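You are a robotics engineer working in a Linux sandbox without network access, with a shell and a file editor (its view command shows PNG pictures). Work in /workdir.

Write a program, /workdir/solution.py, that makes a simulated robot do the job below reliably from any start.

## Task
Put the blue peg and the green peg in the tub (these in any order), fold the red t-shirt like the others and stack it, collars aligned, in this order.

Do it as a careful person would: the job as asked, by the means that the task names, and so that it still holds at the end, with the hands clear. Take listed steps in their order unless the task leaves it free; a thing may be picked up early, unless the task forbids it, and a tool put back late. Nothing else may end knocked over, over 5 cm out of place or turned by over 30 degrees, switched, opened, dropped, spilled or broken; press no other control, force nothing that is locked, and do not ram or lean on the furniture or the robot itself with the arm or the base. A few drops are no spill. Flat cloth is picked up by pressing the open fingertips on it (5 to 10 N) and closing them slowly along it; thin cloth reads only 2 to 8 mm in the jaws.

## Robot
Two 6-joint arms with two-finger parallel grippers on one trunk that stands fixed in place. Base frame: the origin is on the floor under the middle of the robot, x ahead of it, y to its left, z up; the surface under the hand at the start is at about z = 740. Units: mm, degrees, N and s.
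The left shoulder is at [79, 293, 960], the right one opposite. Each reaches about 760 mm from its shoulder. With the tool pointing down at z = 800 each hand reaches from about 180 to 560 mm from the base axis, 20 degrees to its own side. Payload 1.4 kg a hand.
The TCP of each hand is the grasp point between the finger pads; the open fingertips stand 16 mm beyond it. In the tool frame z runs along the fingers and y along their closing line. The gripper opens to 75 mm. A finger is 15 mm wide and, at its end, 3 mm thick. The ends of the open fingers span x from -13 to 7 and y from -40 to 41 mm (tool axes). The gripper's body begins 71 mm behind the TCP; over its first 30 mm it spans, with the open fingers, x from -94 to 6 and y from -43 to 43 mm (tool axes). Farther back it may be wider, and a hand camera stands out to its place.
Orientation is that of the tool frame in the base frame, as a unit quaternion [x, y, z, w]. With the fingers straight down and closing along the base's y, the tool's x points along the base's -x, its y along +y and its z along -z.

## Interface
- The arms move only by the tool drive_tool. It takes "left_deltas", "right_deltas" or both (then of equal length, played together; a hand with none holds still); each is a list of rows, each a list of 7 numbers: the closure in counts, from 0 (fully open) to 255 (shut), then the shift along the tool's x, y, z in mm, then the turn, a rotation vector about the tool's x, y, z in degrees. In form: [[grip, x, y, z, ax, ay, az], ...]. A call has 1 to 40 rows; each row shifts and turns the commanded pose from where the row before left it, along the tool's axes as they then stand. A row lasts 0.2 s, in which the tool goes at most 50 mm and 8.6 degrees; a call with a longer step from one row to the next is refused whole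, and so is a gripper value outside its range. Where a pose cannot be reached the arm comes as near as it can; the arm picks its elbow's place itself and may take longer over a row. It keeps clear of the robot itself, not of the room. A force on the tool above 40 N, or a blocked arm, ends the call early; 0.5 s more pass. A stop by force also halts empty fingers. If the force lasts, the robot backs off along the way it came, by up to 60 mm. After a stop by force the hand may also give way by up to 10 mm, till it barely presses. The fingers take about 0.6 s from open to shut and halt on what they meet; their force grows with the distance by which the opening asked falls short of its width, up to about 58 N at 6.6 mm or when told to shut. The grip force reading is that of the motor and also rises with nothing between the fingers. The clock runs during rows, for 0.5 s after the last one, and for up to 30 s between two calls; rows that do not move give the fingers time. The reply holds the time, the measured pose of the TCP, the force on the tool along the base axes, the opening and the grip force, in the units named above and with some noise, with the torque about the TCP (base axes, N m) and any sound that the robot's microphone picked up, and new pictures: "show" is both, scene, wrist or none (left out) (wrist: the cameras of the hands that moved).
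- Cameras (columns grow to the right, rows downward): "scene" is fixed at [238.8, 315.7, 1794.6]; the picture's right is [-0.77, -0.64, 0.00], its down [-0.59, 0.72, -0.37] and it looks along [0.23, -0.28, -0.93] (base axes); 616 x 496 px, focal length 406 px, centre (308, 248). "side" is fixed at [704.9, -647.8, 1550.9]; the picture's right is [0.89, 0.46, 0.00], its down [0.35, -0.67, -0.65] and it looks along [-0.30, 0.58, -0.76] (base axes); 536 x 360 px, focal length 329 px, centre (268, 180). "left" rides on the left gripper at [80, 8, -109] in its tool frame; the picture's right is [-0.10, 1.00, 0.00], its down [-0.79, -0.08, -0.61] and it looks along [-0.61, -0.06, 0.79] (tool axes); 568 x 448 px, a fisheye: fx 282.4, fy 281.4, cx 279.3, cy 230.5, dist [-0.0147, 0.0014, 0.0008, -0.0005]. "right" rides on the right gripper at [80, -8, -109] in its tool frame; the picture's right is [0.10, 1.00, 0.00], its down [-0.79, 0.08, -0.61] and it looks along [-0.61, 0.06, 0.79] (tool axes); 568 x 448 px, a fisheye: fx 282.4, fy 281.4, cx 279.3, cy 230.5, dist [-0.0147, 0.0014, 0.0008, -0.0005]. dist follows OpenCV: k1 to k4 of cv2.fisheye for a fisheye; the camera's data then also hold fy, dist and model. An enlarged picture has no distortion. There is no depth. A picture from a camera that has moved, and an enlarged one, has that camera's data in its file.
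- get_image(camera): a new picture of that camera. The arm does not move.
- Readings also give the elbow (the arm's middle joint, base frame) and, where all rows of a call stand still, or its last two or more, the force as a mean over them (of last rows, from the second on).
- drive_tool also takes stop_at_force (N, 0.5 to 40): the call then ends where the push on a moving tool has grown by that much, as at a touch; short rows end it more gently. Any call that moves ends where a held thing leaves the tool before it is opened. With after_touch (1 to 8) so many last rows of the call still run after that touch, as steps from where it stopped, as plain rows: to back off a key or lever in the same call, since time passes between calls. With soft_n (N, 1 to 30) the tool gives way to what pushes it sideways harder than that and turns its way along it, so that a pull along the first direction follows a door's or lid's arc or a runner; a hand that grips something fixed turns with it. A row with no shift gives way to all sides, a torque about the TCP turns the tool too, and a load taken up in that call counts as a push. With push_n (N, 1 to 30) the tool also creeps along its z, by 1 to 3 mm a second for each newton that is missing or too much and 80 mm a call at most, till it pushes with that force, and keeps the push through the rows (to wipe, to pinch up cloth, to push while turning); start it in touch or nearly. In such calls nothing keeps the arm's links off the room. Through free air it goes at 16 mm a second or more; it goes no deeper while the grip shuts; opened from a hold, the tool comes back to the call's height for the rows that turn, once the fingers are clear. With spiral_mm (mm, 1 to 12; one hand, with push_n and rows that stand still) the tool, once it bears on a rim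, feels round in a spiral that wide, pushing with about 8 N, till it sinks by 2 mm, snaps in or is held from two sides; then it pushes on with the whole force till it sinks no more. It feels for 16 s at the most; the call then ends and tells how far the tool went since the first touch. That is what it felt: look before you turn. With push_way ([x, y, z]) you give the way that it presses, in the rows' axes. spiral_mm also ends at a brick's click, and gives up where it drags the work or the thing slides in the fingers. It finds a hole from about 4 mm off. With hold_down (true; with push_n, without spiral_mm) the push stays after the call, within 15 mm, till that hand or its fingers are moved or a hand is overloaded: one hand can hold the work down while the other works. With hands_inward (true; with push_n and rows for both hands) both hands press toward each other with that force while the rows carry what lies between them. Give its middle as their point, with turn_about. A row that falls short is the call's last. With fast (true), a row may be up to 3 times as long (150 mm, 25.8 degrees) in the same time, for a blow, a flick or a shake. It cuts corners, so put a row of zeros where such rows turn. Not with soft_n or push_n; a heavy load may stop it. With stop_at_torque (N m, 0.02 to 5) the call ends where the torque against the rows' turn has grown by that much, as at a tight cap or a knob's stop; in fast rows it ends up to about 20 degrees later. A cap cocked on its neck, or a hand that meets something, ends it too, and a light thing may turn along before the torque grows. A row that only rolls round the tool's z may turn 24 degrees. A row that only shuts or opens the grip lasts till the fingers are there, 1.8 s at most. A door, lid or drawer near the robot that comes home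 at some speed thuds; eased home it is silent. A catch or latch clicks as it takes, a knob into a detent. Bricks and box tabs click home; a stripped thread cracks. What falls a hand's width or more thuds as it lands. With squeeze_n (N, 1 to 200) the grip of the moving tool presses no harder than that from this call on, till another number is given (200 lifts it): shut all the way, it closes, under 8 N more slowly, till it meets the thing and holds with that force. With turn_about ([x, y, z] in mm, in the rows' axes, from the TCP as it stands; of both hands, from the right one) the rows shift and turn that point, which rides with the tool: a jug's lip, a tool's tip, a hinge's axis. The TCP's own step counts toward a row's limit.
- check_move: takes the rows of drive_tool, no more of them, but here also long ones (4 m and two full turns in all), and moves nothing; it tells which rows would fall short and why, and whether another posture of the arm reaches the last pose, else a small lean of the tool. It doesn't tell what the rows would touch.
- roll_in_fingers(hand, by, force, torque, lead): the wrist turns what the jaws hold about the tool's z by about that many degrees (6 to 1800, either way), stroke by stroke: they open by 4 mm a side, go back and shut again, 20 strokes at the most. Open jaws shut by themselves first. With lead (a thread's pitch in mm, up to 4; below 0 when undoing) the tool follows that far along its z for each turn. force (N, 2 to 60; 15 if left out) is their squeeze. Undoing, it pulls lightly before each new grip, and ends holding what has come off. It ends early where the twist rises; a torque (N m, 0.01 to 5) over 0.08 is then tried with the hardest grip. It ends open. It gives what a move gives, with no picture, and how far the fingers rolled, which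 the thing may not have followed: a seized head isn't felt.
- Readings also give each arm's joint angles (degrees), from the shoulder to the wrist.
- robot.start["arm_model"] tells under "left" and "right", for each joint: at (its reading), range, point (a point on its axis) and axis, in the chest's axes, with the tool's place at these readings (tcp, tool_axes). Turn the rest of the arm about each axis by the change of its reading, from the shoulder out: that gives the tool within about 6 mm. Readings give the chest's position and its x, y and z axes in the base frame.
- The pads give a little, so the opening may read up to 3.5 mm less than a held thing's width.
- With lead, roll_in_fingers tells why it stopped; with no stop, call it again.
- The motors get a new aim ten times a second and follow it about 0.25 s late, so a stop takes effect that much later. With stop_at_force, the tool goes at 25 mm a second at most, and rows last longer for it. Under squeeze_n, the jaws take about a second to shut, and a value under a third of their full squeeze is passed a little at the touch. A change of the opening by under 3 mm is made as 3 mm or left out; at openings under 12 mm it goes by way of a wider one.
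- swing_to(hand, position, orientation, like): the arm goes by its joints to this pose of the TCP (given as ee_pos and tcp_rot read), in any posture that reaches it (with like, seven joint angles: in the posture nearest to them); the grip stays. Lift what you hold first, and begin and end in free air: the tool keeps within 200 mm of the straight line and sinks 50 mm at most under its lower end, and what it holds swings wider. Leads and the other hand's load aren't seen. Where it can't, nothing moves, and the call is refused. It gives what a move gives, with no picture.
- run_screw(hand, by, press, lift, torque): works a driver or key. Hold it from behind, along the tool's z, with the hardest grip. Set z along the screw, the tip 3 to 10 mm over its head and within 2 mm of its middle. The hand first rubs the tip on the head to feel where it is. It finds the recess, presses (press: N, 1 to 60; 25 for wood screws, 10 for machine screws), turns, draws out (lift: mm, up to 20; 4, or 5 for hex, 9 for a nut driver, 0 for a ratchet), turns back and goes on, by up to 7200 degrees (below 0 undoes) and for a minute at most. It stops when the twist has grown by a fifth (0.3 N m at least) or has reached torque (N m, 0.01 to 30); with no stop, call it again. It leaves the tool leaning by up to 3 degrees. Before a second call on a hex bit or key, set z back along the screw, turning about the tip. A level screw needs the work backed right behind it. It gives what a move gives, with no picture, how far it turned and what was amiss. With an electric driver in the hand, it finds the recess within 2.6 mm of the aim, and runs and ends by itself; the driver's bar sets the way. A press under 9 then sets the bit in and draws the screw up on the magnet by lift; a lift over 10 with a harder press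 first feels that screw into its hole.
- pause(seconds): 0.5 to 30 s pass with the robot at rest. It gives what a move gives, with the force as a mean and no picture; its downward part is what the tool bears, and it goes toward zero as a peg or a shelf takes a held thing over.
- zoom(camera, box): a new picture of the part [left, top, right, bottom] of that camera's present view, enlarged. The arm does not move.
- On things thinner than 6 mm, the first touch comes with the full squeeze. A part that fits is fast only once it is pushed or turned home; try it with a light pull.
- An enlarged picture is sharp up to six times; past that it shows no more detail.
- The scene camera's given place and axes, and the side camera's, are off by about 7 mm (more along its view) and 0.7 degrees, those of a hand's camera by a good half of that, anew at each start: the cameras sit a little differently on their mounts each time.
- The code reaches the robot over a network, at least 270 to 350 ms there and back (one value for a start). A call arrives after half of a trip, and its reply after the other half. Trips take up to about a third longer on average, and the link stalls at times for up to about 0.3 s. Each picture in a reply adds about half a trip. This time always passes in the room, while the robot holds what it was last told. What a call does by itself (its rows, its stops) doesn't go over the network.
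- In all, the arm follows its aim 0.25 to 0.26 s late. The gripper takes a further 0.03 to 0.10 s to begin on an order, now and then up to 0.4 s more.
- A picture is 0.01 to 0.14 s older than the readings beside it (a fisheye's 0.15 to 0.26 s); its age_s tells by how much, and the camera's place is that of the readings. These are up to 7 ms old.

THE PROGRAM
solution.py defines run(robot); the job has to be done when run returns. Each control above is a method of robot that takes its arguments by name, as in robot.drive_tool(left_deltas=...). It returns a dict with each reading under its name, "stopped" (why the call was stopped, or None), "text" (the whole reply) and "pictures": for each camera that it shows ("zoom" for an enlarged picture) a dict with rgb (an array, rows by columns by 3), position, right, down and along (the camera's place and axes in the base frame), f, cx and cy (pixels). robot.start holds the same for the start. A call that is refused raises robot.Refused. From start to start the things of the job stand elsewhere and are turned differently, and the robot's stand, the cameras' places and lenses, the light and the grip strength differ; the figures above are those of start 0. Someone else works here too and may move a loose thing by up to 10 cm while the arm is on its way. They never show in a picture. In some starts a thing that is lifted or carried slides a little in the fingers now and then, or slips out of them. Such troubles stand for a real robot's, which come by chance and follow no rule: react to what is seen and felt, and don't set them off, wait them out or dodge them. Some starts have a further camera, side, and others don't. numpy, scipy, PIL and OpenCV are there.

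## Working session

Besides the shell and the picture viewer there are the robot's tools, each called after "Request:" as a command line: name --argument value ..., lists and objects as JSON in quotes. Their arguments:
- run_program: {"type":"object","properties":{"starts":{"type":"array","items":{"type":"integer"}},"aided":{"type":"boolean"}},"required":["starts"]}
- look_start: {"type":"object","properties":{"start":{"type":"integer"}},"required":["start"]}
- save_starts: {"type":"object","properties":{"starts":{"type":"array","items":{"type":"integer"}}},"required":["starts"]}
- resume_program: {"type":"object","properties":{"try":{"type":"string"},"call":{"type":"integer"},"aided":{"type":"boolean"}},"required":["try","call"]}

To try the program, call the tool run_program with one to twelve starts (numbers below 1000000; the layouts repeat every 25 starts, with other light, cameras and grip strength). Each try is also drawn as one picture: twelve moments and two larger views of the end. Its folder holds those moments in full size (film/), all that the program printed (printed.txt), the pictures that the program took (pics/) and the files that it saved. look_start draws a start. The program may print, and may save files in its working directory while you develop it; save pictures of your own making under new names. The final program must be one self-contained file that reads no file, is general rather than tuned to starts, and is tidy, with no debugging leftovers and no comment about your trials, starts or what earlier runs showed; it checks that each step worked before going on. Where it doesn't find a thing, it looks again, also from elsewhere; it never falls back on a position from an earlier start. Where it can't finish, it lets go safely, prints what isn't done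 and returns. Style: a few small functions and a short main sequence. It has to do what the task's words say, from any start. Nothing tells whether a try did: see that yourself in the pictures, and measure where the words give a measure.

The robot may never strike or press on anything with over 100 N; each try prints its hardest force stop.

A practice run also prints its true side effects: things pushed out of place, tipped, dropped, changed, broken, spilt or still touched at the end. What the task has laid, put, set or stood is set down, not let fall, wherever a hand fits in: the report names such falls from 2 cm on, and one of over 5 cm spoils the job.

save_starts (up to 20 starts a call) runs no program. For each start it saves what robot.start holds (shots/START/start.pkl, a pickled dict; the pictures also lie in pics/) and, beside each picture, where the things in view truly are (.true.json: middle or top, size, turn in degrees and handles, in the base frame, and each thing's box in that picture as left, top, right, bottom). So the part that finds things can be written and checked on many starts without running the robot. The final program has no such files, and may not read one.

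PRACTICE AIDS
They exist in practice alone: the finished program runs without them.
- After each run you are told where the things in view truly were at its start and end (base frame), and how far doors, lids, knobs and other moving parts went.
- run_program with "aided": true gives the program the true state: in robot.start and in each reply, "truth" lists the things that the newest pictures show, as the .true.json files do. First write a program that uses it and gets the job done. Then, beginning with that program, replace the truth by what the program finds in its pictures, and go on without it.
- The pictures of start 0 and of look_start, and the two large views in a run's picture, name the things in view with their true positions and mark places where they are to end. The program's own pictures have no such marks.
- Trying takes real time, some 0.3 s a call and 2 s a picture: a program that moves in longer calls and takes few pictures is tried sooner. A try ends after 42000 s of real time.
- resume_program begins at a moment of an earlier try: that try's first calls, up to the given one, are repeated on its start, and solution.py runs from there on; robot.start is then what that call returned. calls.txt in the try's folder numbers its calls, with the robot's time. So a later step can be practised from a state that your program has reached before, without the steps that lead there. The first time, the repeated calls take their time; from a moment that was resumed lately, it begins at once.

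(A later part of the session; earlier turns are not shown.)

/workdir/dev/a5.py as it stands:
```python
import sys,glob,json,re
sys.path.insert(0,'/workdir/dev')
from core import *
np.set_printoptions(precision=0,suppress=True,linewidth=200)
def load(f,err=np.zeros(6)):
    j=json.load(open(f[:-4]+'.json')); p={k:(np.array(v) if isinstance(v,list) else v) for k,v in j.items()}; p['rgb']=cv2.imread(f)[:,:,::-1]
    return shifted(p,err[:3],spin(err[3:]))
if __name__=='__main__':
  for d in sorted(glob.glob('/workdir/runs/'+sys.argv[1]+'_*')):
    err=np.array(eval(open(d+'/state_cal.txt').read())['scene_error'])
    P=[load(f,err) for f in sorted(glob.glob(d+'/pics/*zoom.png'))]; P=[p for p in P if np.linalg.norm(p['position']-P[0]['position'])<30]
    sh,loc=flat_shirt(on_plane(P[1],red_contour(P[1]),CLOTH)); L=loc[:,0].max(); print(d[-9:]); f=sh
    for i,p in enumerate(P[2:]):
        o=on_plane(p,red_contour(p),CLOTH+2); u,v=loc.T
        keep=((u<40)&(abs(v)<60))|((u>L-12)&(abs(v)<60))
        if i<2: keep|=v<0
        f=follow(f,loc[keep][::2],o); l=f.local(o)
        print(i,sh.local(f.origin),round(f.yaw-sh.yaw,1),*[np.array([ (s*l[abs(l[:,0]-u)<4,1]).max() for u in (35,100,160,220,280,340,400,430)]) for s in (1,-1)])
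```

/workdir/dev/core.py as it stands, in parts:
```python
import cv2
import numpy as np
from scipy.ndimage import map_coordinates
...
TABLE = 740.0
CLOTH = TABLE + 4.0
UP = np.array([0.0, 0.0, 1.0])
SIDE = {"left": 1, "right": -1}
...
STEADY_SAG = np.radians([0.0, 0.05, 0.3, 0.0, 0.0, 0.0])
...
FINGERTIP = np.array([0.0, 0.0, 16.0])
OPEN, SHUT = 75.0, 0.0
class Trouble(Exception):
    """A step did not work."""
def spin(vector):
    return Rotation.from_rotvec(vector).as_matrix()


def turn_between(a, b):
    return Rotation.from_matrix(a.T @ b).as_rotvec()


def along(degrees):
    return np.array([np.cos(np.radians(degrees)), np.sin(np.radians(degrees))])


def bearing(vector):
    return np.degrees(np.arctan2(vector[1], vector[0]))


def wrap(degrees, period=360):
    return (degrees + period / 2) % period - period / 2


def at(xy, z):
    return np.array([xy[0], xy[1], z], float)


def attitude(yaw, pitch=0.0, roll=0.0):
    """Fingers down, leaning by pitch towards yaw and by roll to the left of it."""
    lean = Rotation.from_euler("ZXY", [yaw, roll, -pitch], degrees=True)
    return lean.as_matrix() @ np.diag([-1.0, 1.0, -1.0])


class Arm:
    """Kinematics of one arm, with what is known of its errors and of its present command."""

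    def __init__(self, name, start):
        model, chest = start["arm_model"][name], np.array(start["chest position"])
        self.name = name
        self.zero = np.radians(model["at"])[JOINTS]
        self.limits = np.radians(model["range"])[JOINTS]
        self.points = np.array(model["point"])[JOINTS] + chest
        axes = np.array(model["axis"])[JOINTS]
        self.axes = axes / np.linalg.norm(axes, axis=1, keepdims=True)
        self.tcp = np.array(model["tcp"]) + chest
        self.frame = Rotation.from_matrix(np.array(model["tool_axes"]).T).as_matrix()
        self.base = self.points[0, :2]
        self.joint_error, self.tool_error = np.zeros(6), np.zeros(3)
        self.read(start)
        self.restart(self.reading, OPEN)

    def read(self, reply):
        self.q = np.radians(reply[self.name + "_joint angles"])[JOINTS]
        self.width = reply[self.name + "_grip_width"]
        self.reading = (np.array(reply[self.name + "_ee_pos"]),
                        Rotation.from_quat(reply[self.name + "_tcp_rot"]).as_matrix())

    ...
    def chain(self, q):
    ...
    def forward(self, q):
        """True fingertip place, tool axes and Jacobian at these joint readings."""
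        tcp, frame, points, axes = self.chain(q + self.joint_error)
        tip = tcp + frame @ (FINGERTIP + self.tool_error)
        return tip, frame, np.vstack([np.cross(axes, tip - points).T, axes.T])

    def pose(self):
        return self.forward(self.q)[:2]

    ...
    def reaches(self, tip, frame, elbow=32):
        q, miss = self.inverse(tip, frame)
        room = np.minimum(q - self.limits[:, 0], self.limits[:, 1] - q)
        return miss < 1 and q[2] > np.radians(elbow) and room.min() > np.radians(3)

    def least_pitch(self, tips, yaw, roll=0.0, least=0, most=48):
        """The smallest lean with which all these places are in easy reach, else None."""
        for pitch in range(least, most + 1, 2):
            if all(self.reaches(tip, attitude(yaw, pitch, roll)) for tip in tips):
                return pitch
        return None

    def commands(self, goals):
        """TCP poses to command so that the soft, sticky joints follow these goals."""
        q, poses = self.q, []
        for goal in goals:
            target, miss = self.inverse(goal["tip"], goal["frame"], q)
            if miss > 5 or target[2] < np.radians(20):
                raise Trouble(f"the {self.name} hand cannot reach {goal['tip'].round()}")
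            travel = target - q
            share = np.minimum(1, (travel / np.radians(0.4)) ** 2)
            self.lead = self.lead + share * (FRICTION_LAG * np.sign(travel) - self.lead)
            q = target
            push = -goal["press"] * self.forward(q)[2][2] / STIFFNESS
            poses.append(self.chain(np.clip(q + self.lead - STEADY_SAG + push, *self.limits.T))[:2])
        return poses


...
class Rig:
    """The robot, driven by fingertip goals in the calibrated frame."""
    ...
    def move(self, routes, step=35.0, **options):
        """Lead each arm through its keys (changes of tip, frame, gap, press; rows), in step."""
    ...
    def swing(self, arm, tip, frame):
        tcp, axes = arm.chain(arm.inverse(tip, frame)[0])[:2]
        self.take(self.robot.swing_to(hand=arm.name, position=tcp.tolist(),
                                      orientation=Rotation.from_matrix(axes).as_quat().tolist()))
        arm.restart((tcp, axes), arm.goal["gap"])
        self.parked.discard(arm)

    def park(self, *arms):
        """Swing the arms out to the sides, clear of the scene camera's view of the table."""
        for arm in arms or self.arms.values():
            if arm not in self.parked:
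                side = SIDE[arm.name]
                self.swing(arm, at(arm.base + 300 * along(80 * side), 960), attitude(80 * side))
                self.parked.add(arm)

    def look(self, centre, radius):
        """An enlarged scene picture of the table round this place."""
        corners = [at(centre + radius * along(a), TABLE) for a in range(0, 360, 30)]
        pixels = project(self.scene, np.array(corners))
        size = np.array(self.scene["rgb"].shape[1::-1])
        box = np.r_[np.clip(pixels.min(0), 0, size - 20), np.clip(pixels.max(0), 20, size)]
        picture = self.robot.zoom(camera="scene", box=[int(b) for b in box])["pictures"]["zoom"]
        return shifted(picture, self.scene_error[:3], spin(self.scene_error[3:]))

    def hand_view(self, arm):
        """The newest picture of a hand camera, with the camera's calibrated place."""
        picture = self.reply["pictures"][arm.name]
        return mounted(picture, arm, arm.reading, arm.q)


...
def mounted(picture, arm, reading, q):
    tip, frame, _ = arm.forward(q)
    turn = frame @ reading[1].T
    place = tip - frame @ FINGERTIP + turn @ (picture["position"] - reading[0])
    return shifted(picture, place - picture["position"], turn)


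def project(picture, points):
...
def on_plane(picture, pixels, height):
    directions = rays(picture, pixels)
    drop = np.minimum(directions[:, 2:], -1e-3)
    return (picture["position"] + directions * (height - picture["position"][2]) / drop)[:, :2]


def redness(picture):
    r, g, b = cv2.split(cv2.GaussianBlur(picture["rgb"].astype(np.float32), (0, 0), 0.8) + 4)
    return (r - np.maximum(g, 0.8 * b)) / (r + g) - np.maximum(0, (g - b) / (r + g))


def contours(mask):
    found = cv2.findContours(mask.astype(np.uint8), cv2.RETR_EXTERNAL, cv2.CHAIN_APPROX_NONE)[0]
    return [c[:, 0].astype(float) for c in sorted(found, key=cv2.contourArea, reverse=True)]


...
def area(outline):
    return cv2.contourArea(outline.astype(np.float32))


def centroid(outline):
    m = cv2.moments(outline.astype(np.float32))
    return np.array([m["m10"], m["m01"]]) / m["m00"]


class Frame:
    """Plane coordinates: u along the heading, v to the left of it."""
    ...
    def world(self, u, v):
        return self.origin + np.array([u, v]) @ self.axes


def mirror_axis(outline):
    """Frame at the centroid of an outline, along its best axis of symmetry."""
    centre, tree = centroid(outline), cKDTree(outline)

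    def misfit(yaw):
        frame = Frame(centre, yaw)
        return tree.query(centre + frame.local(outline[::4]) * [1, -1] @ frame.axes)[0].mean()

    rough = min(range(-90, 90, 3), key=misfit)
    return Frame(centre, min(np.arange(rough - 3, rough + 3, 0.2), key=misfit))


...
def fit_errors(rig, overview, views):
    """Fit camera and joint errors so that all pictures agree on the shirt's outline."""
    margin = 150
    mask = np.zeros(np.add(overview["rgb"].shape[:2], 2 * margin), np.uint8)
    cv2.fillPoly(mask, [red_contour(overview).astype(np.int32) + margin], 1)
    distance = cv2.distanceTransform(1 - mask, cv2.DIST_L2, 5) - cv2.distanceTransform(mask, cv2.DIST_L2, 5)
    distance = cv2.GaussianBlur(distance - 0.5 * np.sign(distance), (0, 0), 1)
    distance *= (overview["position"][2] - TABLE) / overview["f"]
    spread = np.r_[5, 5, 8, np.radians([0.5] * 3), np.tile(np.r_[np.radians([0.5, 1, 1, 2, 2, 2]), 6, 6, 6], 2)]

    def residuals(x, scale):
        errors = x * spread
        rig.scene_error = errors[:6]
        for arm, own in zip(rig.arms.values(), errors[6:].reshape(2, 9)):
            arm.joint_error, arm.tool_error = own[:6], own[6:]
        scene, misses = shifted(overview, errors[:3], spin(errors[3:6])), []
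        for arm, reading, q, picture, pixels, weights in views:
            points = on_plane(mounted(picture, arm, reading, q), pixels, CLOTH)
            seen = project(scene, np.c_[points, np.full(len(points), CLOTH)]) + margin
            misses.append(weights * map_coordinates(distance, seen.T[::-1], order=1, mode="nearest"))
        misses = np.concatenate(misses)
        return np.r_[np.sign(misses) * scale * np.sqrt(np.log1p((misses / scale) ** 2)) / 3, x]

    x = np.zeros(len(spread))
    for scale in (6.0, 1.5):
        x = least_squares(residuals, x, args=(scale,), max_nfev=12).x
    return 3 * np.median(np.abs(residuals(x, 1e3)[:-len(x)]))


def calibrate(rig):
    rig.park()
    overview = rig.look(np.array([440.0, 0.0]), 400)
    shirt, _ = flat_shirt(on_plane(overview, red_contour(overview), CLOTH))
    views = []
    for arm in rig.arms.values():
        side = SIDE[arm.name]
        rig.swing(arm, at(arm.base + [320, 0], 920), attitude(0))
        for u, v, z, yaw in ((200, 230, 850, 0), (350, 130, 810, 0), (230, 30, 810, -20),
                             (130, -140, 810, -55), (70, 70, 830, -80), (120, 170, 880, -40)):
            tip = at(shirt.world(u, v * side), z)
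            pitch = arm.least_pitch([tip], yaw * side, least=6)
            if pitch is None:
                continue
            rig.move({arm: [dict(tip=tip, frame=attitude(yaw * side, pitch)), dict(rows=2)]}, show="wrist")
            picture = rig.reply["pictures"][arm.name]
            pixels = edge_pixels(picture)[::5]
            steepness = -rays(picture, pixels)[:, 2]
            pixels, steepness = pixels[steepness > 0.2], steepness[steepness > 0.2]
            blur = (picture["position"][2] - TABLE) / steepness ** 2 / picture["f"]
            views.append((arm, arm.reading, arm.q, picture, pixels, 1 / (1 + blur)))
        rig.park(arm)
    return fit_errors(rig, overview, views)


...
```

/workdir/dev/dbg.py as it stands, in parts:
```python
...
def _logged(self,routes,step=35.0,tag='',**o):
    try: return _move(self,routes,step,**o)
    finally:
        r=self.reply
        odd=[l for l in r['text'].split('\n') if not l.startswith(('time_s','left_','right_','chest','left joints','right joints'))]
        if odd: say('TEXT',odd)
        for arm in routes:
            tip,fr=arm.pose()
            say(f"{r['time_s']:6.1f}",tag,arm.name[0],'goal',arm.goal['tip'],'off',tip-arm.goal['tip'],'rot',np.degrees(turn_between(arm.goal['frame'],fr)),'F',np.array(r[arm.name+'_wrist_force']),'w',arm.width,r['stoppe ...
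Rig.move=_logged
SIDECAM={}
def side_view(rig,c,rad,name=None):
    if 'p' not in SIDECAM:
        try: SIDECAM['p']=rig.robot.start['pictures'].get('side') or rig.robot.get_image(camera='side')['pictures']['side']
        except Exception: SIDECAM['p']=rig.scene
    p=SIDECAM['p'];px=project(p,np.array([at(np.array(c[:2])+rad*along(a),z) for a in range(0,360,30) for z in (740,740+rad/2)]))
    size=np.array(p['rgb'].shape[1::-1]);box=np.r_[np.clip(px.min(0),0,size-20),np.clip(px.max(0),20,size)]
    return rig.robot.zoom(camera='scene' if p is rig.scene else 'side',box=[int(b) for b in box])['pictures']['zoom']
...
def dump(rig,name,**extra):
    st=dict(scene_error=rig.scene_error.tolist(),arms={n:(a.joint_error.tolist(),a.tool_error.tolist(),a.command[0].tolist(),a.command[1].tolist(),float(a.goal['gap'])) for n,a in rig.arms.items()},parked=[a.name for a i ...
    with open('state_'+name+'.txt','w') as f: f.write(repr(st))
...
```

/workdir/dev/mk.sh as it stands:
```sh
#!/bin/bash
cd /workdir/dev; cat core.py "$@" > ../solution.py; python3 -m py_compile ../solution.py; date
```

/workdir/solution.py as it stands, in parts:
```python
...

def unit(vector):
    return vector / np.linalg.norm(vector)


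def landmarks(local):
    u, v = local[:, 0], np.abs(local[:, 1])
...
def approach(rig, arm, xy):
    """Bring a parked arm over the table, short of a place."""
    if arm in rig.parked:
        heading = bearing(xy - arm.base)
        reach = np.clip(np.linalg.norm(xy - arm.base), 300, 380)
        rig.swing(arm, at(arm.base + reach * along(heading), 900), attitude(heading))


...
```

View /workdir/m0.png

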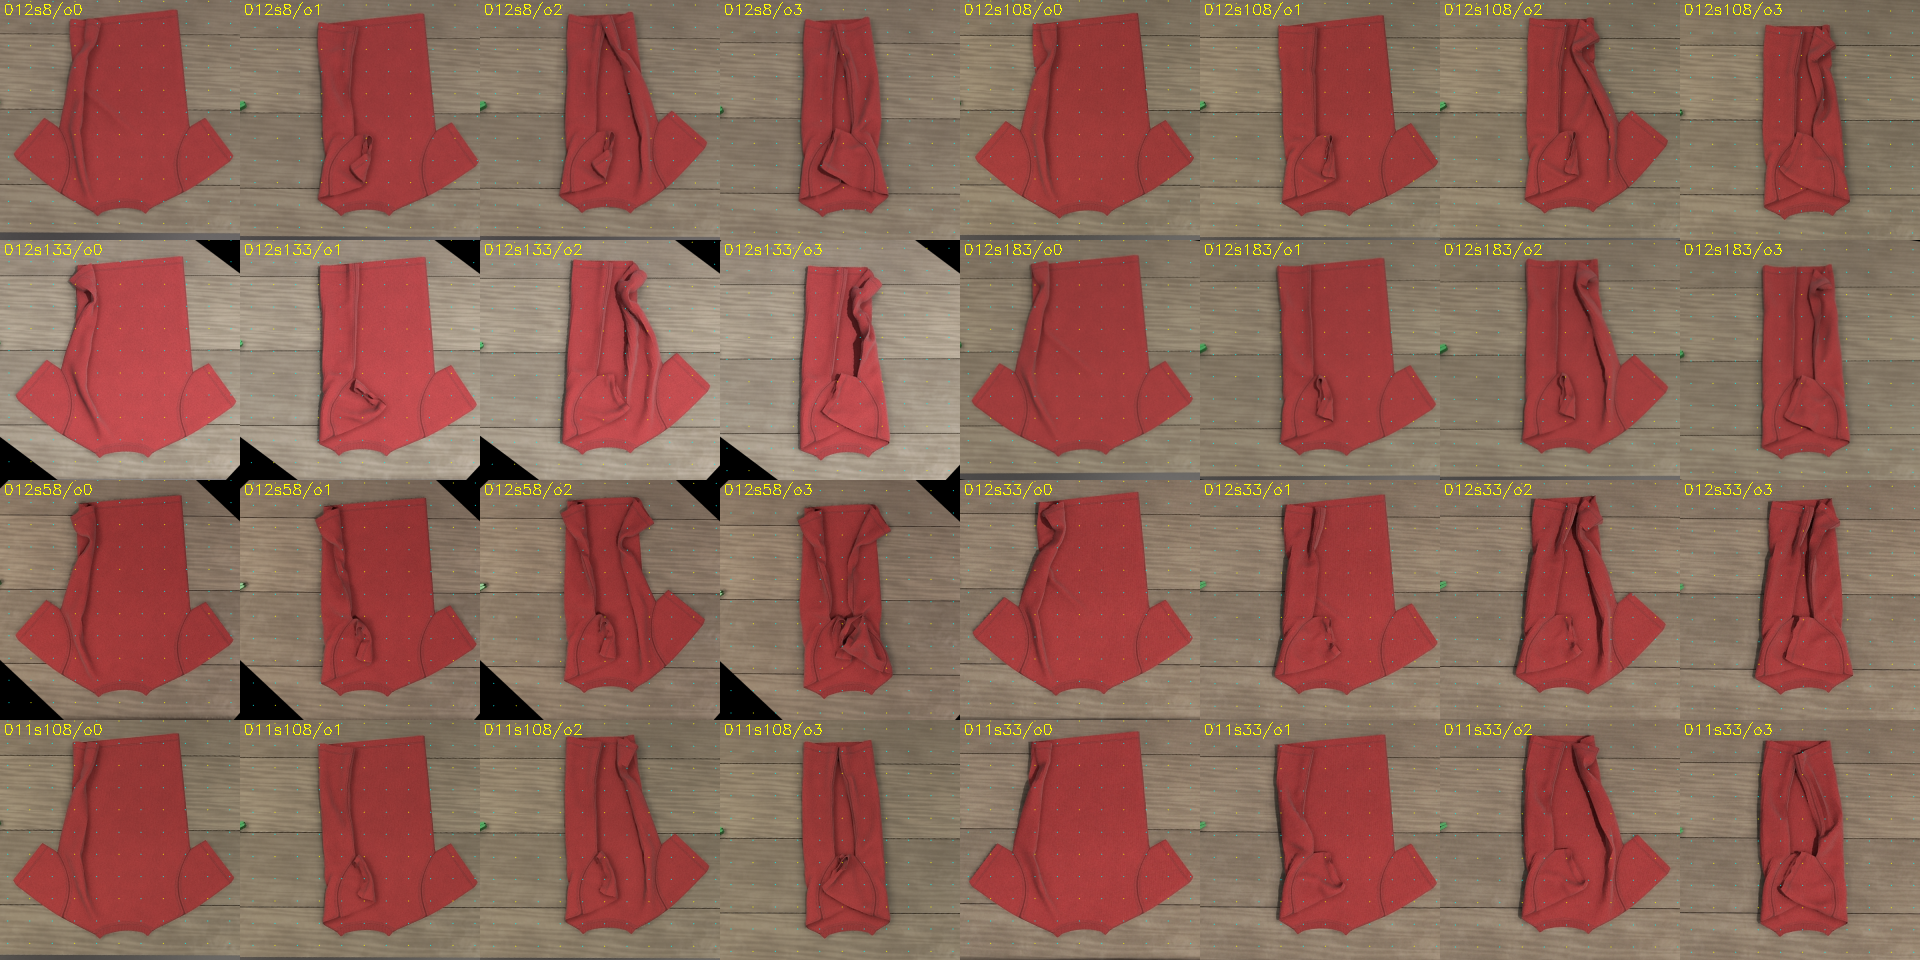

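```bash
cd /workdir/dev && cat > a8.py <<'E'
from a5 import *
import pickle
def ortho(p,z,c,rad,s=1.0):
    xs=np.arange(c[0]+rad,c[0]-rad,-s);ys=np.arange(c[1]+rad,c[1]-rad,-s)
    X=np.stack([*np.meshgrid(xs,ys,indexing='ij'),np.full((len(xs),len(ys)),z)],-1);uv=project(p,X).astype(np.float32)
    return cv2.remap(np.ascontiguousarray(p['rgb'][:,:,::-1]),uv[...,0],uv[...,1],cv2.INTER_LINEAR)
O=[]
for n in range(13):
    T={}
    for f in glob.glob(f'/workdir/shots/{n}/pics/*.true.json'):
        for t in json.load(open(f))['things']: T[t['name']]=t
    p=load(f'/workdir/shots/{n}/pics/000_scene.png'); tub=T.get('peg tub',{}); c=tub.get('top',[600,-350]); off=np.array(c[:2])-[60,-300]
    print(n,'cam',p['position'],'tub',c,tub.get('yaw'),'dist',round(np.linalg.norm(off)),'axis-heading',round(wrap(tub.get('yaw',0)-bearing(off),180)),[(T[k]['centre'][:2],T[k]['yaw']) for k in ('blue peg','green peg') if k in T])
    O.append(cv2.resize(ortho(p,760,(480,-20),620,2.0)[130:-130],None,fx=.76,fy=.76,interpolation=cv2.INTER_AREA))
while len(O)%4: O.append(O[0]*0)
cv2.imwrite('/workdir/m0.png',np.vstack([np.hstack(O[k:k+4]) for k in range(0,len(O),4)]))
E
python3 a8.py
```

```text
0 cam [ 239.  316. 1795.] tub [601.0, -387.0, 744.0] -83.0 dist 548 axis-heading -74 [([430.0, 394.0], -41.0), ([560.0, 404.0], -52.0)]
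1 cam [ 603.  195. 1815.] tub [574.0, -357.0, 744.0] -56.0 dist 517 axis-heading -50 [([649.0, 306.0], 142.0), ([241.0, 252.0], -48.0)]
2 cam [ 311. -104. 1910.] tub [533.0, -441.0, 744.0] -75.0 dist 494 axis-heading -58 [([598.0, 302.0], 85.0), ([237.0, 354.0], -130.0)]
3 cam [ 298. -255. 1803.] tub [647.0, -342.0, 744.0] -73.0 dist 589 axis-heading -69 [([470.0, 269.0], -137.0), ([444.0, 348.0], 159.0)]
4 cam [ 156.  101. 1809.] tub [543.0, -225.0, 744.0] -98.0 dist 489 axis-heading 73 [([359.0, 389.0], 166.0), ([628.0, 434.0], 84.0)]
5 cam [ 531.  -86. 1815.] tub [570.0, -248.0, 744.0] -79.0 dist 513 axis-heading -85 [([537.0, 463.0], 66.0), ([317.0, 401.0], 105.0)]
6 cam [ 386.  -87. 1841.] tub [632.0, -323.0, 744.0] -61.0 dist 572 axis-heading -59 [([425.0, 323.0], -173.0), ([512.0, 251.0], 17.0)]
7 cam [ 500.  119. 1873.] tub [577.0, -380.0, 744.0] -115.0 dist 523 axis-heading 74 [([377.0, 379.0], -91.0), ([468.0, 396.0], 31.0)]
8 cam [   0.   -2. 1863.] tub [552.0, -446.0, 744.0] -110.0 dist 513 axis-heading 87 [([493.0, 428.0], 6.0), ([461.0, 305.0], -68.0)]
9 cam [ 352.  -93. 1912.] tub [615.0, -415.0, 744.0] -60.0 dist 567 axis-heading -48 [([570.0, 273.0], -163.0), ([419.0, 371.0], 84.0)]
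10 cam [ 472.   50. 1867.] tub [611.0, -296.0, 744.0] -98.0 dist 551 axis-heading 82 [([411.0, 264.0], 144.0), ([559.0, 330.0], 132.0)]
11 cam [ 255.   -7. 1896.] tub [700.0, -394.0, 744.0] -102.0 dist 647 axis-heading 86 [([496.0, 265.0], 33.0), ([516.0, 401.0], 175.0)]
12 cam [ 140.  136. 1863.] tub [635.0, -388.0, 744.0] -109.0 dist 582 axis-heading 80 [([476.0, 258.0], -121.0), ([372.0, 262.0], 29.0)]
```

View /workdir/m0.png

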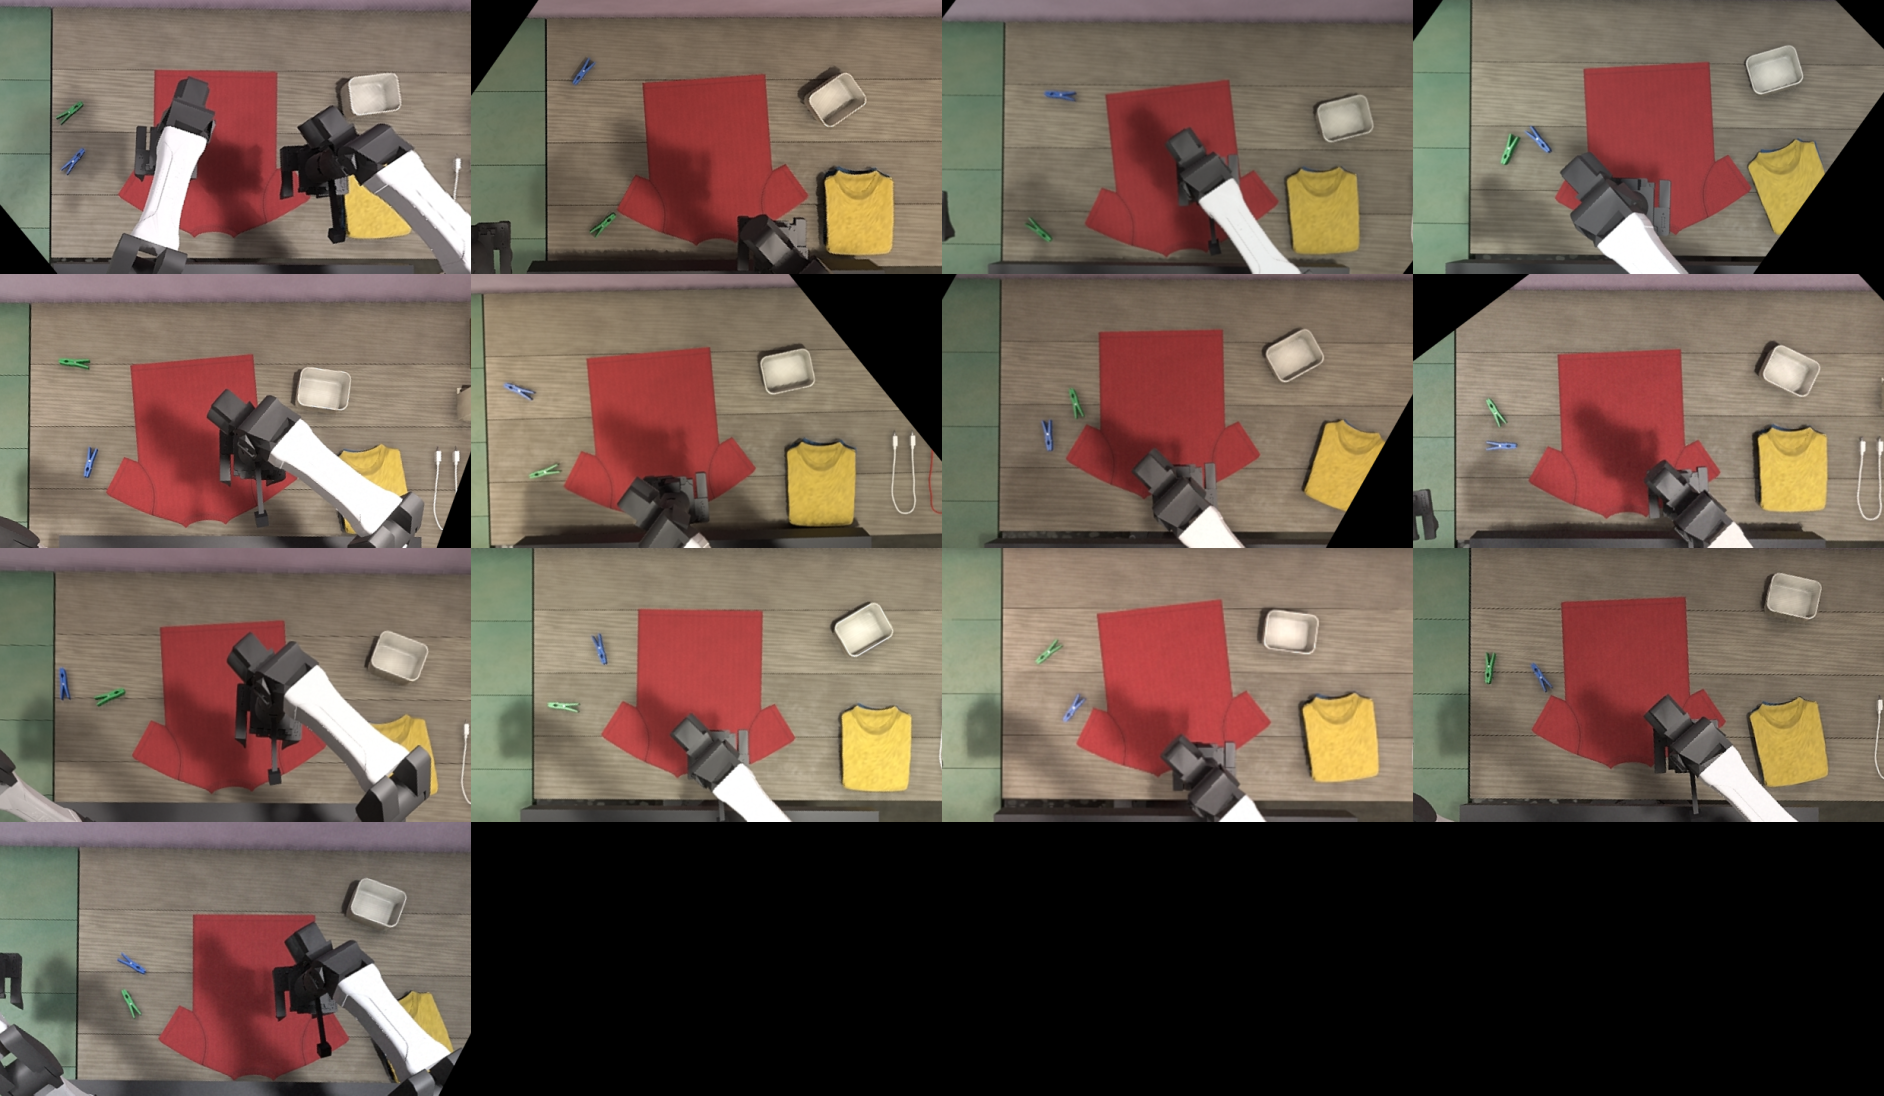

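```bash
cd /workdir/dev && cp core.py core_v1.py && python3 - <<'E'
s=open('core.py').read()
s=s.replace("self.joint_error, self.tool_error = np.zeros(6), np.zeros(3)","self.joint_error, self.camera_error = np.zeros(6), np.zeros(3)")
s=s.replace("tip = tcp + frame @ (FINGERTIP + self.tool_error)","tip = tcp + frame @ FINGERTIP")
s=s.replace("place = tip - frame @ FINGERTIP + turn","place = tip + frame @ (arm.camera_error - FINGERTIP) + turn")
s=s.replace("np.radians([0.5, 1, 1, 2, 2, 2]), 6, 6, 6]","np.radians([0.5, 0.3, 0.4, 2, 2, 2]), 3.5, 3.5, 3.5]")
s=s.replace("arm.joint_error, arm.tool_error = own","arm.joint_error, arm.camera_error = own")
a=s.index("    def least_pitch"); b=s.index("    def commands")
s=s[:a]+'''    def least_lean(self, tips, yaw, toward=None, least=0):
        """Tool axes with this yaw, leaning as little as brings all these places into easy reach."""
        for degrees in range(least, 56, 2):
            frame = leaning(yaw, yaw if toward is None else toward, degrees)
            if all(self.reaches(tip, frame) for tip in tips):
                return frame
        raise Trouble(f"the {self.name} hand cannot reach {tips[0].round()}")

'''+s[b:]
s=s.replace('''class Arm:''','''def leaning(yaw, toward, degrees):
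    """Fingers down at this yaw, then leant over to point toward a bearing."""
    return spin(at(along(toward - 90), 0) * np.radians(degrees)) @ attitude(yaw)


class Arm:''')
s=s.replace('''            pitch = arm.least_pitch([tip], yaw * side, least=6)
            if pitch is None:
                continue
            rig.move({arm: [dict(tip=tip, frame=attitude(yaw * side, pitch)), dict(rows=2)]}, show="wrist")
''','''            try:
                frame = arm.least_lean([tip], yaw * side, least=6)
                rig.move({arm: [dict(tip=tip, frame=frame), dict(rows=2)]}, show="wrist")
            except Trouble:
                continue
''')
s=s.replace('''def redness(picture):''','''def top_view(picture, centre, radius, height, pitch):
    """Colours on a level square round a place, rows along x and columns along y."""
    steps = np.arange(-radius, radius + pitch / 2, pitch)
    x, y = np.meshgrid(centre[0] + steps, centre[1] + steps, indexing="ij")
    pixels = project(picture, np.dstack([x, y, np.full_like(x, height)])).astype(np.float32)
    return cv2.remap(np.ascontiguousarray(picture["rgb"]), pixels, None, cv2.INTER_LINEAR), np.dstack([x, y])


def channels(picture):
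    return cv2.split(cv2.GaussianBlur(picture["rgb"].astype(np.float32), (0, 0), 0.8) + 4)


def redness(picture):''').replace('''def redness(picture):
    r, g, b = cv2.split(cv2.GaussianBlur(picture["rgb"].astype(np.float32), (0, 0), 0.8) + 4)''','''def redness(picture):
    r, g, b = channels(picture)''')
open('core.py','w').write(s)
d=open('dbg.py').read().replace('tool_error','camera_error'); open('dbg.py','w').write(d)
E
cat > pegs.py <<'E'

# ---------------------------------------------------------------- pegs

PEG_LENGTH, PEG_HEIGHT = 82.0, 15.0
TUB_SIZE, TUB_RIM, TUB_FLOOR = np.array([130.0, 100.0]), TABLE + 50, TABLE + 4
CARRY = TUB_RIM + 30
RELAY = np.array([400.0, 0.0])


def tint(picture, colour):
    r, g, b = channels(picture)
    own, other = (b, g) if colour == "blue" else (g, b)
    return (own - np.maximum(r, other)) / own


def find_peg(picture, colour):
    """Frame along the peg of this colour, or None."""
    strength, best = tint(picture, colour), (2.0, None)
    for level in (0.35, 0.25, 0.17, 0.11):
        for pixels in contours(strength > level)[:10]:
            outline = on_plane(picture, pixels, TABLE + PEG_HEIGHT / 2)
            if len(outline) < 20:
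                continue
            yaw = bearing(np.linalg.svd(outline - outline.mean(0), full_matrices=False)[2][0])
            frame, size = boxed(outline, yaw)
            solid = area(outline) / (size.prod() + 1)
            misfit = abs(size[0] - PEG_LENGTH) / 8 + abs(size[1] - 27) / 12 + max(0, 0.4 - solid) * 10
            if misfit < best[0] and 150 < frame.origin[0] < 850 and abs(frame.origin[1]) < 620:
                best = misfit, frame
    return best[1]


def boxed(outline, yaw):
    """Middle frame and size of the rectangle with this heading round an outline."""
    frame = Frame([0, 0], yaw)
    local = frame.local(outline)
    return Frame(frame.world(*(local.min(0) + local.max(0)) / 2), yaw), np.ptp(local, axis=0)


def find_tub(picture, centre, radius):
    """Frame along the tub's bright rim, with the quality of the match."""
    rgb, places = top_view(picture, centre, radius + 90, TUB_RIM, 2.0)
    light = np.log(cv2.GaussianBlur(rgb.astype(np.float32), (0, 0), 0.7).min(2) + 10)
    seen = cv2.erode((rgb.max(2) > 12).astype(np.uint8), np.ones((7, 7)))
    slopes = np.dstack(np.gradient(light)) * seen[..., None]
    slopes = (slopes / (np.linalg.norm(slopes, axis=2, keepdims=True) + 0.03)).astype(np.float32)
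    grid = np.dstack(np.mgrid[-90:91:2, -90:91:2])
    best = 0.0, None
    for yaw in range(-180, 0, 3):
        corner = np.abs(Frame([0, 0], yaw).local(grid)) - TUB_SIZE / 2 + 20
        outside = np.linalg.norm(np.maximum(corner, 0), axis=2) + np.minimum(corner.max(2), 0) - 20
        rim = np.exp(-((outside + 1.5) / 3) ** 2) + 0.7 / (1 + np.exp(np.clip(outside, -30, 30)))
        pattern = np.dstack(np.gradient(rim)).astype(np.float32)
        match = cv2.matchTemplate(slopes, pattern, cv2.TM_CCORR) / np.linalg.norm(pattern, axis=2).sum()
        row, column = np.unravel_index(match.argmax(), match.shape)
        if match[row, column] > best[0]:
            best = match[row, column], Frame(places[row + 45, column + 45], yaw)
    return best
E
cat > a9.py <<'E'
from a5 import *
import time
exec(open('pegs.py').read())
for n in range(13):
    T={}
    for f in glob.glob(f'/workdir/shots/{n}/pics/*.true.json'):
        for t in json.load(open(f))['things']: T[t['name']]=t
    p=load(f'/workdir/shots/{n}/pics/000_scene.png'); t0=time.time(); q,tub=find_tub(p,[580,-330],260); s=f"{n} tub {q:.2f} {tub.origin-T['peg tub']['top'][:2]} {wrap(tub.yaw-T['peg tub']['yaw'],180):.0f} t {time.time()-t0:.1f} none {find_tub(p,[580,280],260)[0]:.2f}"
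    for c in ('blue','green'):
        f=find_peg(p,c); t=T[c+' peg']; s+=f" | {c} "+(f"{f.origin-t['centre'][:2]} {wrap(f.yaw-t['yaw'],180):.0f}" if f else 'None')
    print(s)
E
python3 a9.py; python3 -c "
from core import *
print(leaning(20,20,30).round(2),attitude(20,30).round(2))"
```

```text
0 tub 0.51 [-19.  21.] -1 t 0.4 none 0.26 | blue [-9. 13.] 0 | green [-9. 12.] -1
1 tub 0.59 [4. 9.] 2 t 0.4 none 0.22 | blue [3. 2.] 1 | green [5. 0.] -1
2 tub 0.71 [-11. -11.] 0 t 0.4 none 0.26 | blue [-4. -7.] -0 | green [-5. -5.] 0
3 tub 0.63 [-1. -6.] -2 t 0.4 none 0.25 | blue [4. 6.] -1 | green [4. 6.] -0
4 tub 0.65 [-15. -17.] -1 t 0.4 none 0.28 | blue [-12. -21.] 0 | green [-15. -24.] -1
5 tub 0.71 [12. 20.] 1 t 0.4 none 0.28 | blue [-2. 21.] 3 | green [-1. 14.] 1
6 tub 0.69 [-14.   1.] 1 t 0.4 none 0.26 | blue [-9.  2.] 0 | green [-9.  3.] 0
7 tub 0.63 [ 5. -2.] 1 t 0.4 none 0.26 | blue [11. -9.] 2 | green [10. -9.] -0
8 tub 0.69 [-10.   6.] -1 t 0.4 none 0.26 | blue [-3. 11.] 1 | green [-5.  9.] -1
9 tub 0.74 [  3. -11.] 0 t 0.4 none 0.27 | blue [ 6. -9.] -1 | green [ 6. -7.] -0
10 tub 0.62 [  3. -12.] 2 t 0.4 none 0.27 | blue [ 5. -6.] 1 | green [ 7. -5.] 1
11 tub 0.69 [2. 2.] 0 t 0.4 none 0.24 | blue [10.  4.] -1 | green [11.  3.] -1
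12 tub 0.58 [-19.   8.] -2 t 0.4 none 0.27 | blue [-7. -4.] -1 | green [-5. -3.] -0
[[-0.81 -0.34  0.47]
 [-0.3   0.94  0.17]
 [-0.5   0.   -0.87]] [[-0.81 -0.34  0.47]
 [-0.3   0.94  0.17]
 [-0.5   0.   -0.87]]
```

```bash
cd /workdir/dev && python3 - <<'E'
s=open('core.py').read()
s=s.replace("import cv2\n","from itertools import product\n\nimport cv2\n")
s=s.replace('''def turn_between''','''def unit(vector):
    return vector / np.linalg.norm(vector)


def turn_between''',1)
s=s.replace('''            poses.append(self.chain(np.clip(q + self.lead - STEADY_SAG + push, *self.limits.T))[:2])''','''            self.aim = np.clip(q + self.lead - STEADY_SAG + push, *self.limits.T)
            poses.append(self.chain(self.aim)[:2])''')
s=s.replace('''    def look(self, centre, radius):''','''    def approach(self, arm, xy):
        """Bring a parked arm over the table, short of a place."""
        if arm in self.parked:
            heading = bearing(xy - arm.base)
            reach = np.clip(np.linalg.norm(xy - arm.base), 300, 380)
            self.swing(arm, at(arm.base + reach * along(heading), 900), attitude(heading))

    def retreat(self, *arms):
        """Draw the hands up and back, and park them."""
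        routes = {}
        for arm in arms:
            offset = arm.goal["tip"][:2] - arm.base
            reach, heading = np.clip(np.linalg.norm(offset), 280, 400), bearing(offset)
            if len(arms) > 1:
                heading = SIDE[arm.name] * max(heading * SIDE[arm.name], -20)
            routes[arm] = [dict(tip=at(arm.base + reach * along(heading), 890), frame=attitude(heading))]
        self.move(routes, step=45)
        self.park(*arms)

    def look(self, centre, radius):''')
s=s.replace('''    def hand_view(self, arm):
        """The newest picture of a hand camera, with the camera's calibrated place."""
        picture = self.reply["pictures"][arm.name]
        return mounted(picture, arm, arm.reading, arm.q)
''','''    def peek(self, arm, *keys):
        """Move a hand, and give its camera's picture with the camera's calibrated place."""
        picture = self.move({arm: [*keys, dict(rows=2)]}, show="wrist")["pictures"][arm.name]
        return mounted(picture, arm, arm.reading, arm.q)

    def views(self):
        """Pictures of the table: from above first, then from the hands."""
        self.park()
        yield self.look(MIDDLE, 600)
        for arm in self.arms.values():
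            for heading in np.array([30, -10, -50]) * SIDE[arm.name]:
                self.swing(arm, at(arm.base + 330 * along(heading), 960), attitude(heading, 15))
                yield self.peek(arm)
            self.park(arm)

    def find(self, finder, name):
        for picture in self.views():
            if found := finder(picture):
                self.park()
                return found
        raise Trouble(f"{name} is nowhere to be seen")
''')
s=s.replace('UP = np','MIDDLE = np.array([440.0, 0.0])\nUP = np',1).replace("rig.look(np.array([440.0, 0.0]), 400)","rig.look(MIDDLE, 400)")
s=s.replace('''def mirror_axis''','''def boxed(outline, yaw):
    """Middle frame and size of the rectangle with this heading round an outline."""
    frame = Frame([0, 0], yaw)
    local = frame.local(outline)
    return Frame(frame.world(*(local.min(0) + local.max(0)) / 2), yaw), np.ptp(local, axis=0)


def mirror_axis''')
open('core.py','w').write(s)
p=open('pegs.py').read()
a=p.index('def boxed'); b=p.index('def find_tub'); p=p[:a]+p[b:]
p=p.replace('''def find_tub(picture, centre, radius):
    """Frame along the tub's bright rim, with the quality of the match."""''','''def find_tub(picture, centre=MIDDLE, radius=550):
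    """Frame along the tub, known by its bright rim, or None."""''').replace("best = 0.0, None","best = 0.38, None").replace("yaw)\n    return best\n","yaw)\n    say('tub',best[0])\n    return best[1]\n")
p=p.replace("RELAY =","PEG_GAP, PEG_SQUEEZE = 50.0, 15\nRELAY =")
p+='''

def same_place(a, b):
    return np.linalg.norm(a.origin - b.origin) < 15 and abs(wrap(a.yaw - b.yaw, 180)) < 15


def low_tip(xy, floor, frame, gap):
    """The fingertips' place at which the lower one just clears the floor."""
    return at(xy, floor + 2 + gap / 2 * abs(frame[2, 1]) + 8 * abs(frame[2, 0]))


def grip_axes(arm, xy, yaw):
    """Tool axes for working at a place, with the jaws closing across a direction."""
    heading = bearing(xy - arm.base)
    return arm.least_lean([at(xy, TABLE), at(xy, CARRY)], heading + wrap(yaw - heading, 180), heading)


def check_held(arm):
    if arm.width < 6:
        raise Trouble("the peg is not in the jaws")


def take_peg(rig, arm, colour, peg):
    """Grip a peg across its middle and lift it. Gives its axis in the tool's frame."""
    rig.approach(arm, peg.origin)
    for _ in range(4):
        frame, expected = grip_axes(arm, peg.origin, peg.yaw), peg
        picture = rig.peek(arm, dict(tip=at(peg.origin, TABLE) - 85 * frame[:, 2], frame=frame, gap=PEG_GAP))
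        peg = find_peg(picture, colour)
        if peg is None:
            raise Trouble(f"the {colour} peg is not where it was seen")
        say('peg',colour,peg.origin,round(peg.yaw),'was',expected.origin,round(expected.yaw))
        if same_place(peg, expected):
            break
    frame = grip_axes(arm, peg.origin, peg.yaw)
    on_cloth = np.mean(redness(dict(rgb=top_view(picture, peg.origin, 30, TABLE, 2.0)[0])) > 0.24) > 0.1
    floor = CLOTH + 3 if on_cloth else TABLE + 1
    tip = low_tip(peg.origin, floor, frame, PEG_GAP)
    rig.move({arm: [dict(tip=tip - 35 * frame[:, 2], frame=frame), dict(tip=tip + 8 * UP, step=10)]},tag='down')
    miss = np.clip(arm.goal["tip"] - arm.pose()[0], -8, 8)
    rig.move({arm: [dict(tip=tip + miss, rows=2), dict(tip=low_tip(peg.origin, floor, frame, 22) + miss, gap=SHUT, rows=4),
                    dict(rows=3)]}, squeeze_n=PEG_SQUEEZE,tag='shut',show='wrist')
    rig.move({arm: [dict(tip=at(peg.origin, CARRY), step=20)]},tag='lift',show='wrist')
    check_held(arm)
    return frame.T @ at(along(peg.yaw), 0)


def set_down(rig, arm, tip):
    """Lower the held peg from above this place, let it go and rise again."""
    rig.move({arm: [dict(tip=at(tip, CARRY)), dict(rows=1), dict(tip=tip + 12 * UP, step=12)]},tag='lower',show='wrist')
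    check_held(arm)
    tip = tip + np.clip(arm.goal["tip"] - arm.pose()[0], -8, 8)
    rig.move({arm: [dict(tip=tip, step=6), dict(rows=1), dict(gap=34.0, rows=2), dict(rows=2)]},tag='open',show='wrist')
    rig.move({arm: [dict(tip=at(tip, CARRY), step=15)]}, squeeze_n=200)


def pass_across(rig, colour, peg):
    """With the left hand, lay a peg where the right one can take it."""
    arm = rig.left
    take_peg(rig, arm, colour, peg)
    frame = spin(UP * np.radians(bearing(RELAY - arm.base) - bearing(peg.origin - arm.base))) @ arm.goal["frame"]
    rig.move({arm: [dict(tip=at(RELAY, CARRY), frame=frame)]}, step=30)
    set_down(rig, arm, low_tip(RELAY, CLOTH + 2, frame, 34))
    rig.retreat(arm)


def tub_pose(arm, tub, floor, axis):
    """The lowest pose of the hand at which peg and fingers fit into the tub's opening."""
    fingers = np.array([[x, y * (20 + back / 4), -back] for back in range(0, 90, 5)
                        for x, y in product((7, -13 - 0.93 * back), (-1, 1))])
    peg = np.array([axis * end * PEG_LENGTH / 2 + [0, side, 0] for end, side in product((-1, 1), (-12, 12))])
    poses = []
    for turn in (0, -12, 12, -25, 25):
        frame = grip_axes(arm, tub.origin, tub.yaw + turn)
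        points = np.r_[peg, fingers] @ frame.T
        for height in np.arange(floor + 5 - points[:, 2].min(), TUB_RIM, 2):
            box, size = boxed(points[height + points[:, 2] < TUB_RIM + 4, :2], tub.yaw)
            if (size < TUB_SIZE - 24).all():
                poses.append((at(tub.origin - box.origin, height), frame))
                break
    if not poses:
        raise Trouble("the hand does not fit into the tub")
    return min(poses, key=lambda pose: pose[0][2])


def lies_in(tub, picture, colour):
    rgb, places = top_view(picture, tub.origin, 80, TUB_FLOOR + PEG_HEIGHT, 1.0)
    inside = (np.abs(tub.local(places)) < TUB_SIZE / 2).all(2) & (rgb.max(2) > 40)
    say('in tub',np.count_nonzero((tint(dict(rgb=rgb), colour) > 0.15) & inside))
    return np.count_nonzero((tint(dict(rgb=rgb), colour) > 0.15) & inside) > 200


def put_in_tub(rig, colour, peg, tub, floor):
    """With the right hand, lay a peg in the tub. Tells whether it is seen there."""
    arm = rig.right
    axis = take_peg(rig, arm, colour, peg)
    for _ in range(4):
        (tip, frame), expected = tub_pose(arm, tub, floor, axis), tub
        picture = rig.peek(arm, dict(tip=at(tip, CARRY + 25), frame=frame, step=30))
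        check_held(arm)
        tub = find_tub(picture, tub.origin, 130) or find_tub(rig.look(tub.origin, 250), tub.origin, 150) or tub
        say('TUB',tub.origin,tub.yaw,'was',expected.origin,expected.yaw,'tip',tip,frame[:,2])
        if same_place(tub, expected):
            break
    set_down(rig, arm, tip + at(tub.origin - expected.origin, 0))
    picture = rig.peek(arm, dict(tip=at(tip, CARRY + 60) - 30 * frame[:, 2]))
    rig.retreat(arm)
    return lies_in(tub, picture, colour)


def stow_peg(rig, colour, floor):
    for _ in range(6):
        try:
            peg = rig.find(lambda picture: find_peg(picture, colour), f"the {colour} peg")
            tub = rig.find(find_tub, "the tub")
            if (np.abs(tub.local(peg.origin)) < TUB_SIZE / 2 + 5).all():
                return
            if peg.origin[1] > 0 and np.linalg.norm(peg.origin - rig.right.base) > 520:
                pass_across(rig, colour, peg)
            elif put_in_tub(rig, colour, peg, tub, floor):
                return
        except Trouble as trouble:
            say('TROUBLE',trouble)
            let_go_safely(rig)
    raise Trouble(f"the {colour} peg is not in the tub")


def let_go_safely(rig):
    """Lower whatever a hand still holds, open it and park the arms."""
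    for arm in rig.arms.values():
        if arm in rig.parked:
            continue
        try:
            if arm.goal["gap"] == SHUT and arm.width > 1.2:
                rig.move({arm: [dict(tip=at(arm.goal["tip"], TABLE + 10), press=0.0, step=10)]}, stop_at_force=12)
        except Trouble:
            pass
        try:
            rig.move({arm: [dict(gap=34.0, press=0.0, rows=3), dict(tip=at(arm.goal["tip"], max(arm.goal["tip"][2], CARRY)))]},
                     squeeze_n=200)
            rig.retreat(arm)
        except Trouble:
            rig.park(arm)
'''
open('pegs.py','w').write(p)
d=open('dbg.py').read()
d=d.replace("            tip,fr=arm.pose()\n","            tip,fr=arm.pose()\n            with open('lag.txt','a') as f: print(arm.name[0],round(tip[2]),arm.goal['press'],*np.degrees(np.r_[arm.q,arm.lead,arm.aim-arm.q]).round(2),file=f)\n")
open('dbg.py','w').write(d)
E
cat > e12.py <<'E'
def yellowness(picture):
    r, g, b = channels(picture)
    return (np.minimum(r, 1.3 * g) - b) / (r + b)
def experiment(robot):
    rig=Rig(robot)
    say('fit',calibrate(rig)); dump(rig,'cal')
    stow_peg(rig,'blue',TUB_FLOOR); stow_peg(rig,'green',TUB_FLOOR+12)
    p=rig.look(np.array([320.,-410]),260); c=centroid(on_plane(p,contours(yellowness(p)>0.28)[0],776)); a=rig.right
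    rig.approach(a,c)
    for k in range(2):
        tip=at(c,990); p=rig.peek(a,dict(tip=tip,frame=a.least_lean([tip],-90,bearing(c-a.base)),gap=OPEN))
        o=on_plane(p,contours(yellowness(p)>0.28)[0],774); cc,size,turn=cv2.minAreaRect(o.astype(np.float32)); f,size=boxed(o,wrap(turn,90)); c=f.origin
        say('PILE',c,round(f.yaw,1),size); ortho(p,774,c,200,'o%d'%k)
    rig.retreat(a); side_view(rig,[600,-350],150)
E
./mk.sh dbg.py pegs.py e12.py; python3 - <<'E'
import pickle,glob,json
exec(open('/workdir/solution.py').read())
say=print
st=pickle.load(open('/workdir/shots/8/start.pkl','rb')); R=Arm('right',st);L=Arm('left',st)
for n in range(13):
    T={}
    for f in glob.glob(f'/workdir/shots/{n}/pics/*.true.json'):
        for t in json.load(open(f))['things']: T[t['name']]=t
    t=T['peg tub']; tip,fr=tub_pose(R,Frame(t['top'][:2],t['yaw']),TUB_FLOOR,np.array([1.,0,0]))
    print(n,tip-t['top'],np.degrees(np.arccos(-fr[2,2])).round(),[np.degrees(np.arccos(-grip_axes(L,np.array(T[k]['centre'][:2]),T[k]['yaw'])[2,2])).round() for k in ('blue peg','green peg')])
E
```

```text
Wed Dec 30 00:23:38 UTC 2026
0 [12.4  4.6  8.6] 10.0 [np.float64(0.0), np.float64(4.0)]
1 [5.2 6.8 8.1] 6.0 [np.float64(24.0), np.float64(0.0)]
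2 [2.7 7.3 5. ] 0.0 [np.float64(8.0), np.float64(0.0)]
3 [16.1  5.1 11.4] 18.0 [np.float64(0.0), np.float64(0.0)]
4 [-0.6 -4.6  5. ] 0.0 [np.float64(0.0), np.float64(20.0)]
5 [0.8 7.1 5.7] 2.0 [np.float64(6.0), np.float64(0.0)]
6 [12.4  6.9 11.9] 16.0 [np.float64(nan), np.float64(0.0)]
7 [ 5.1 -9.   6.4] 4.0 [np.float64(0.0), np.float64(0.0)]
8 [-0.4 -7.2  5.7] 2.0 [np.float64(0.0), np.float64(0.0)]
9 [10.8  6.2 14.5] 18.0 [np.float64(10.0), np.float64(0.0)]
10 [5.3 8.7 8.5] 10.0 [np.float64(0.0), np.float64(4.0)]
11 [ 17.4 -12.4  17.2] 30.0 [np.float64(0.0), np.float64(nan)]
12 [12.4  6.1 10.6] 16.0 [np.float64(0.0), np.float64(0.0)]<stdin>:10: RuntimeWarning: invalid value encountered in arccos
```

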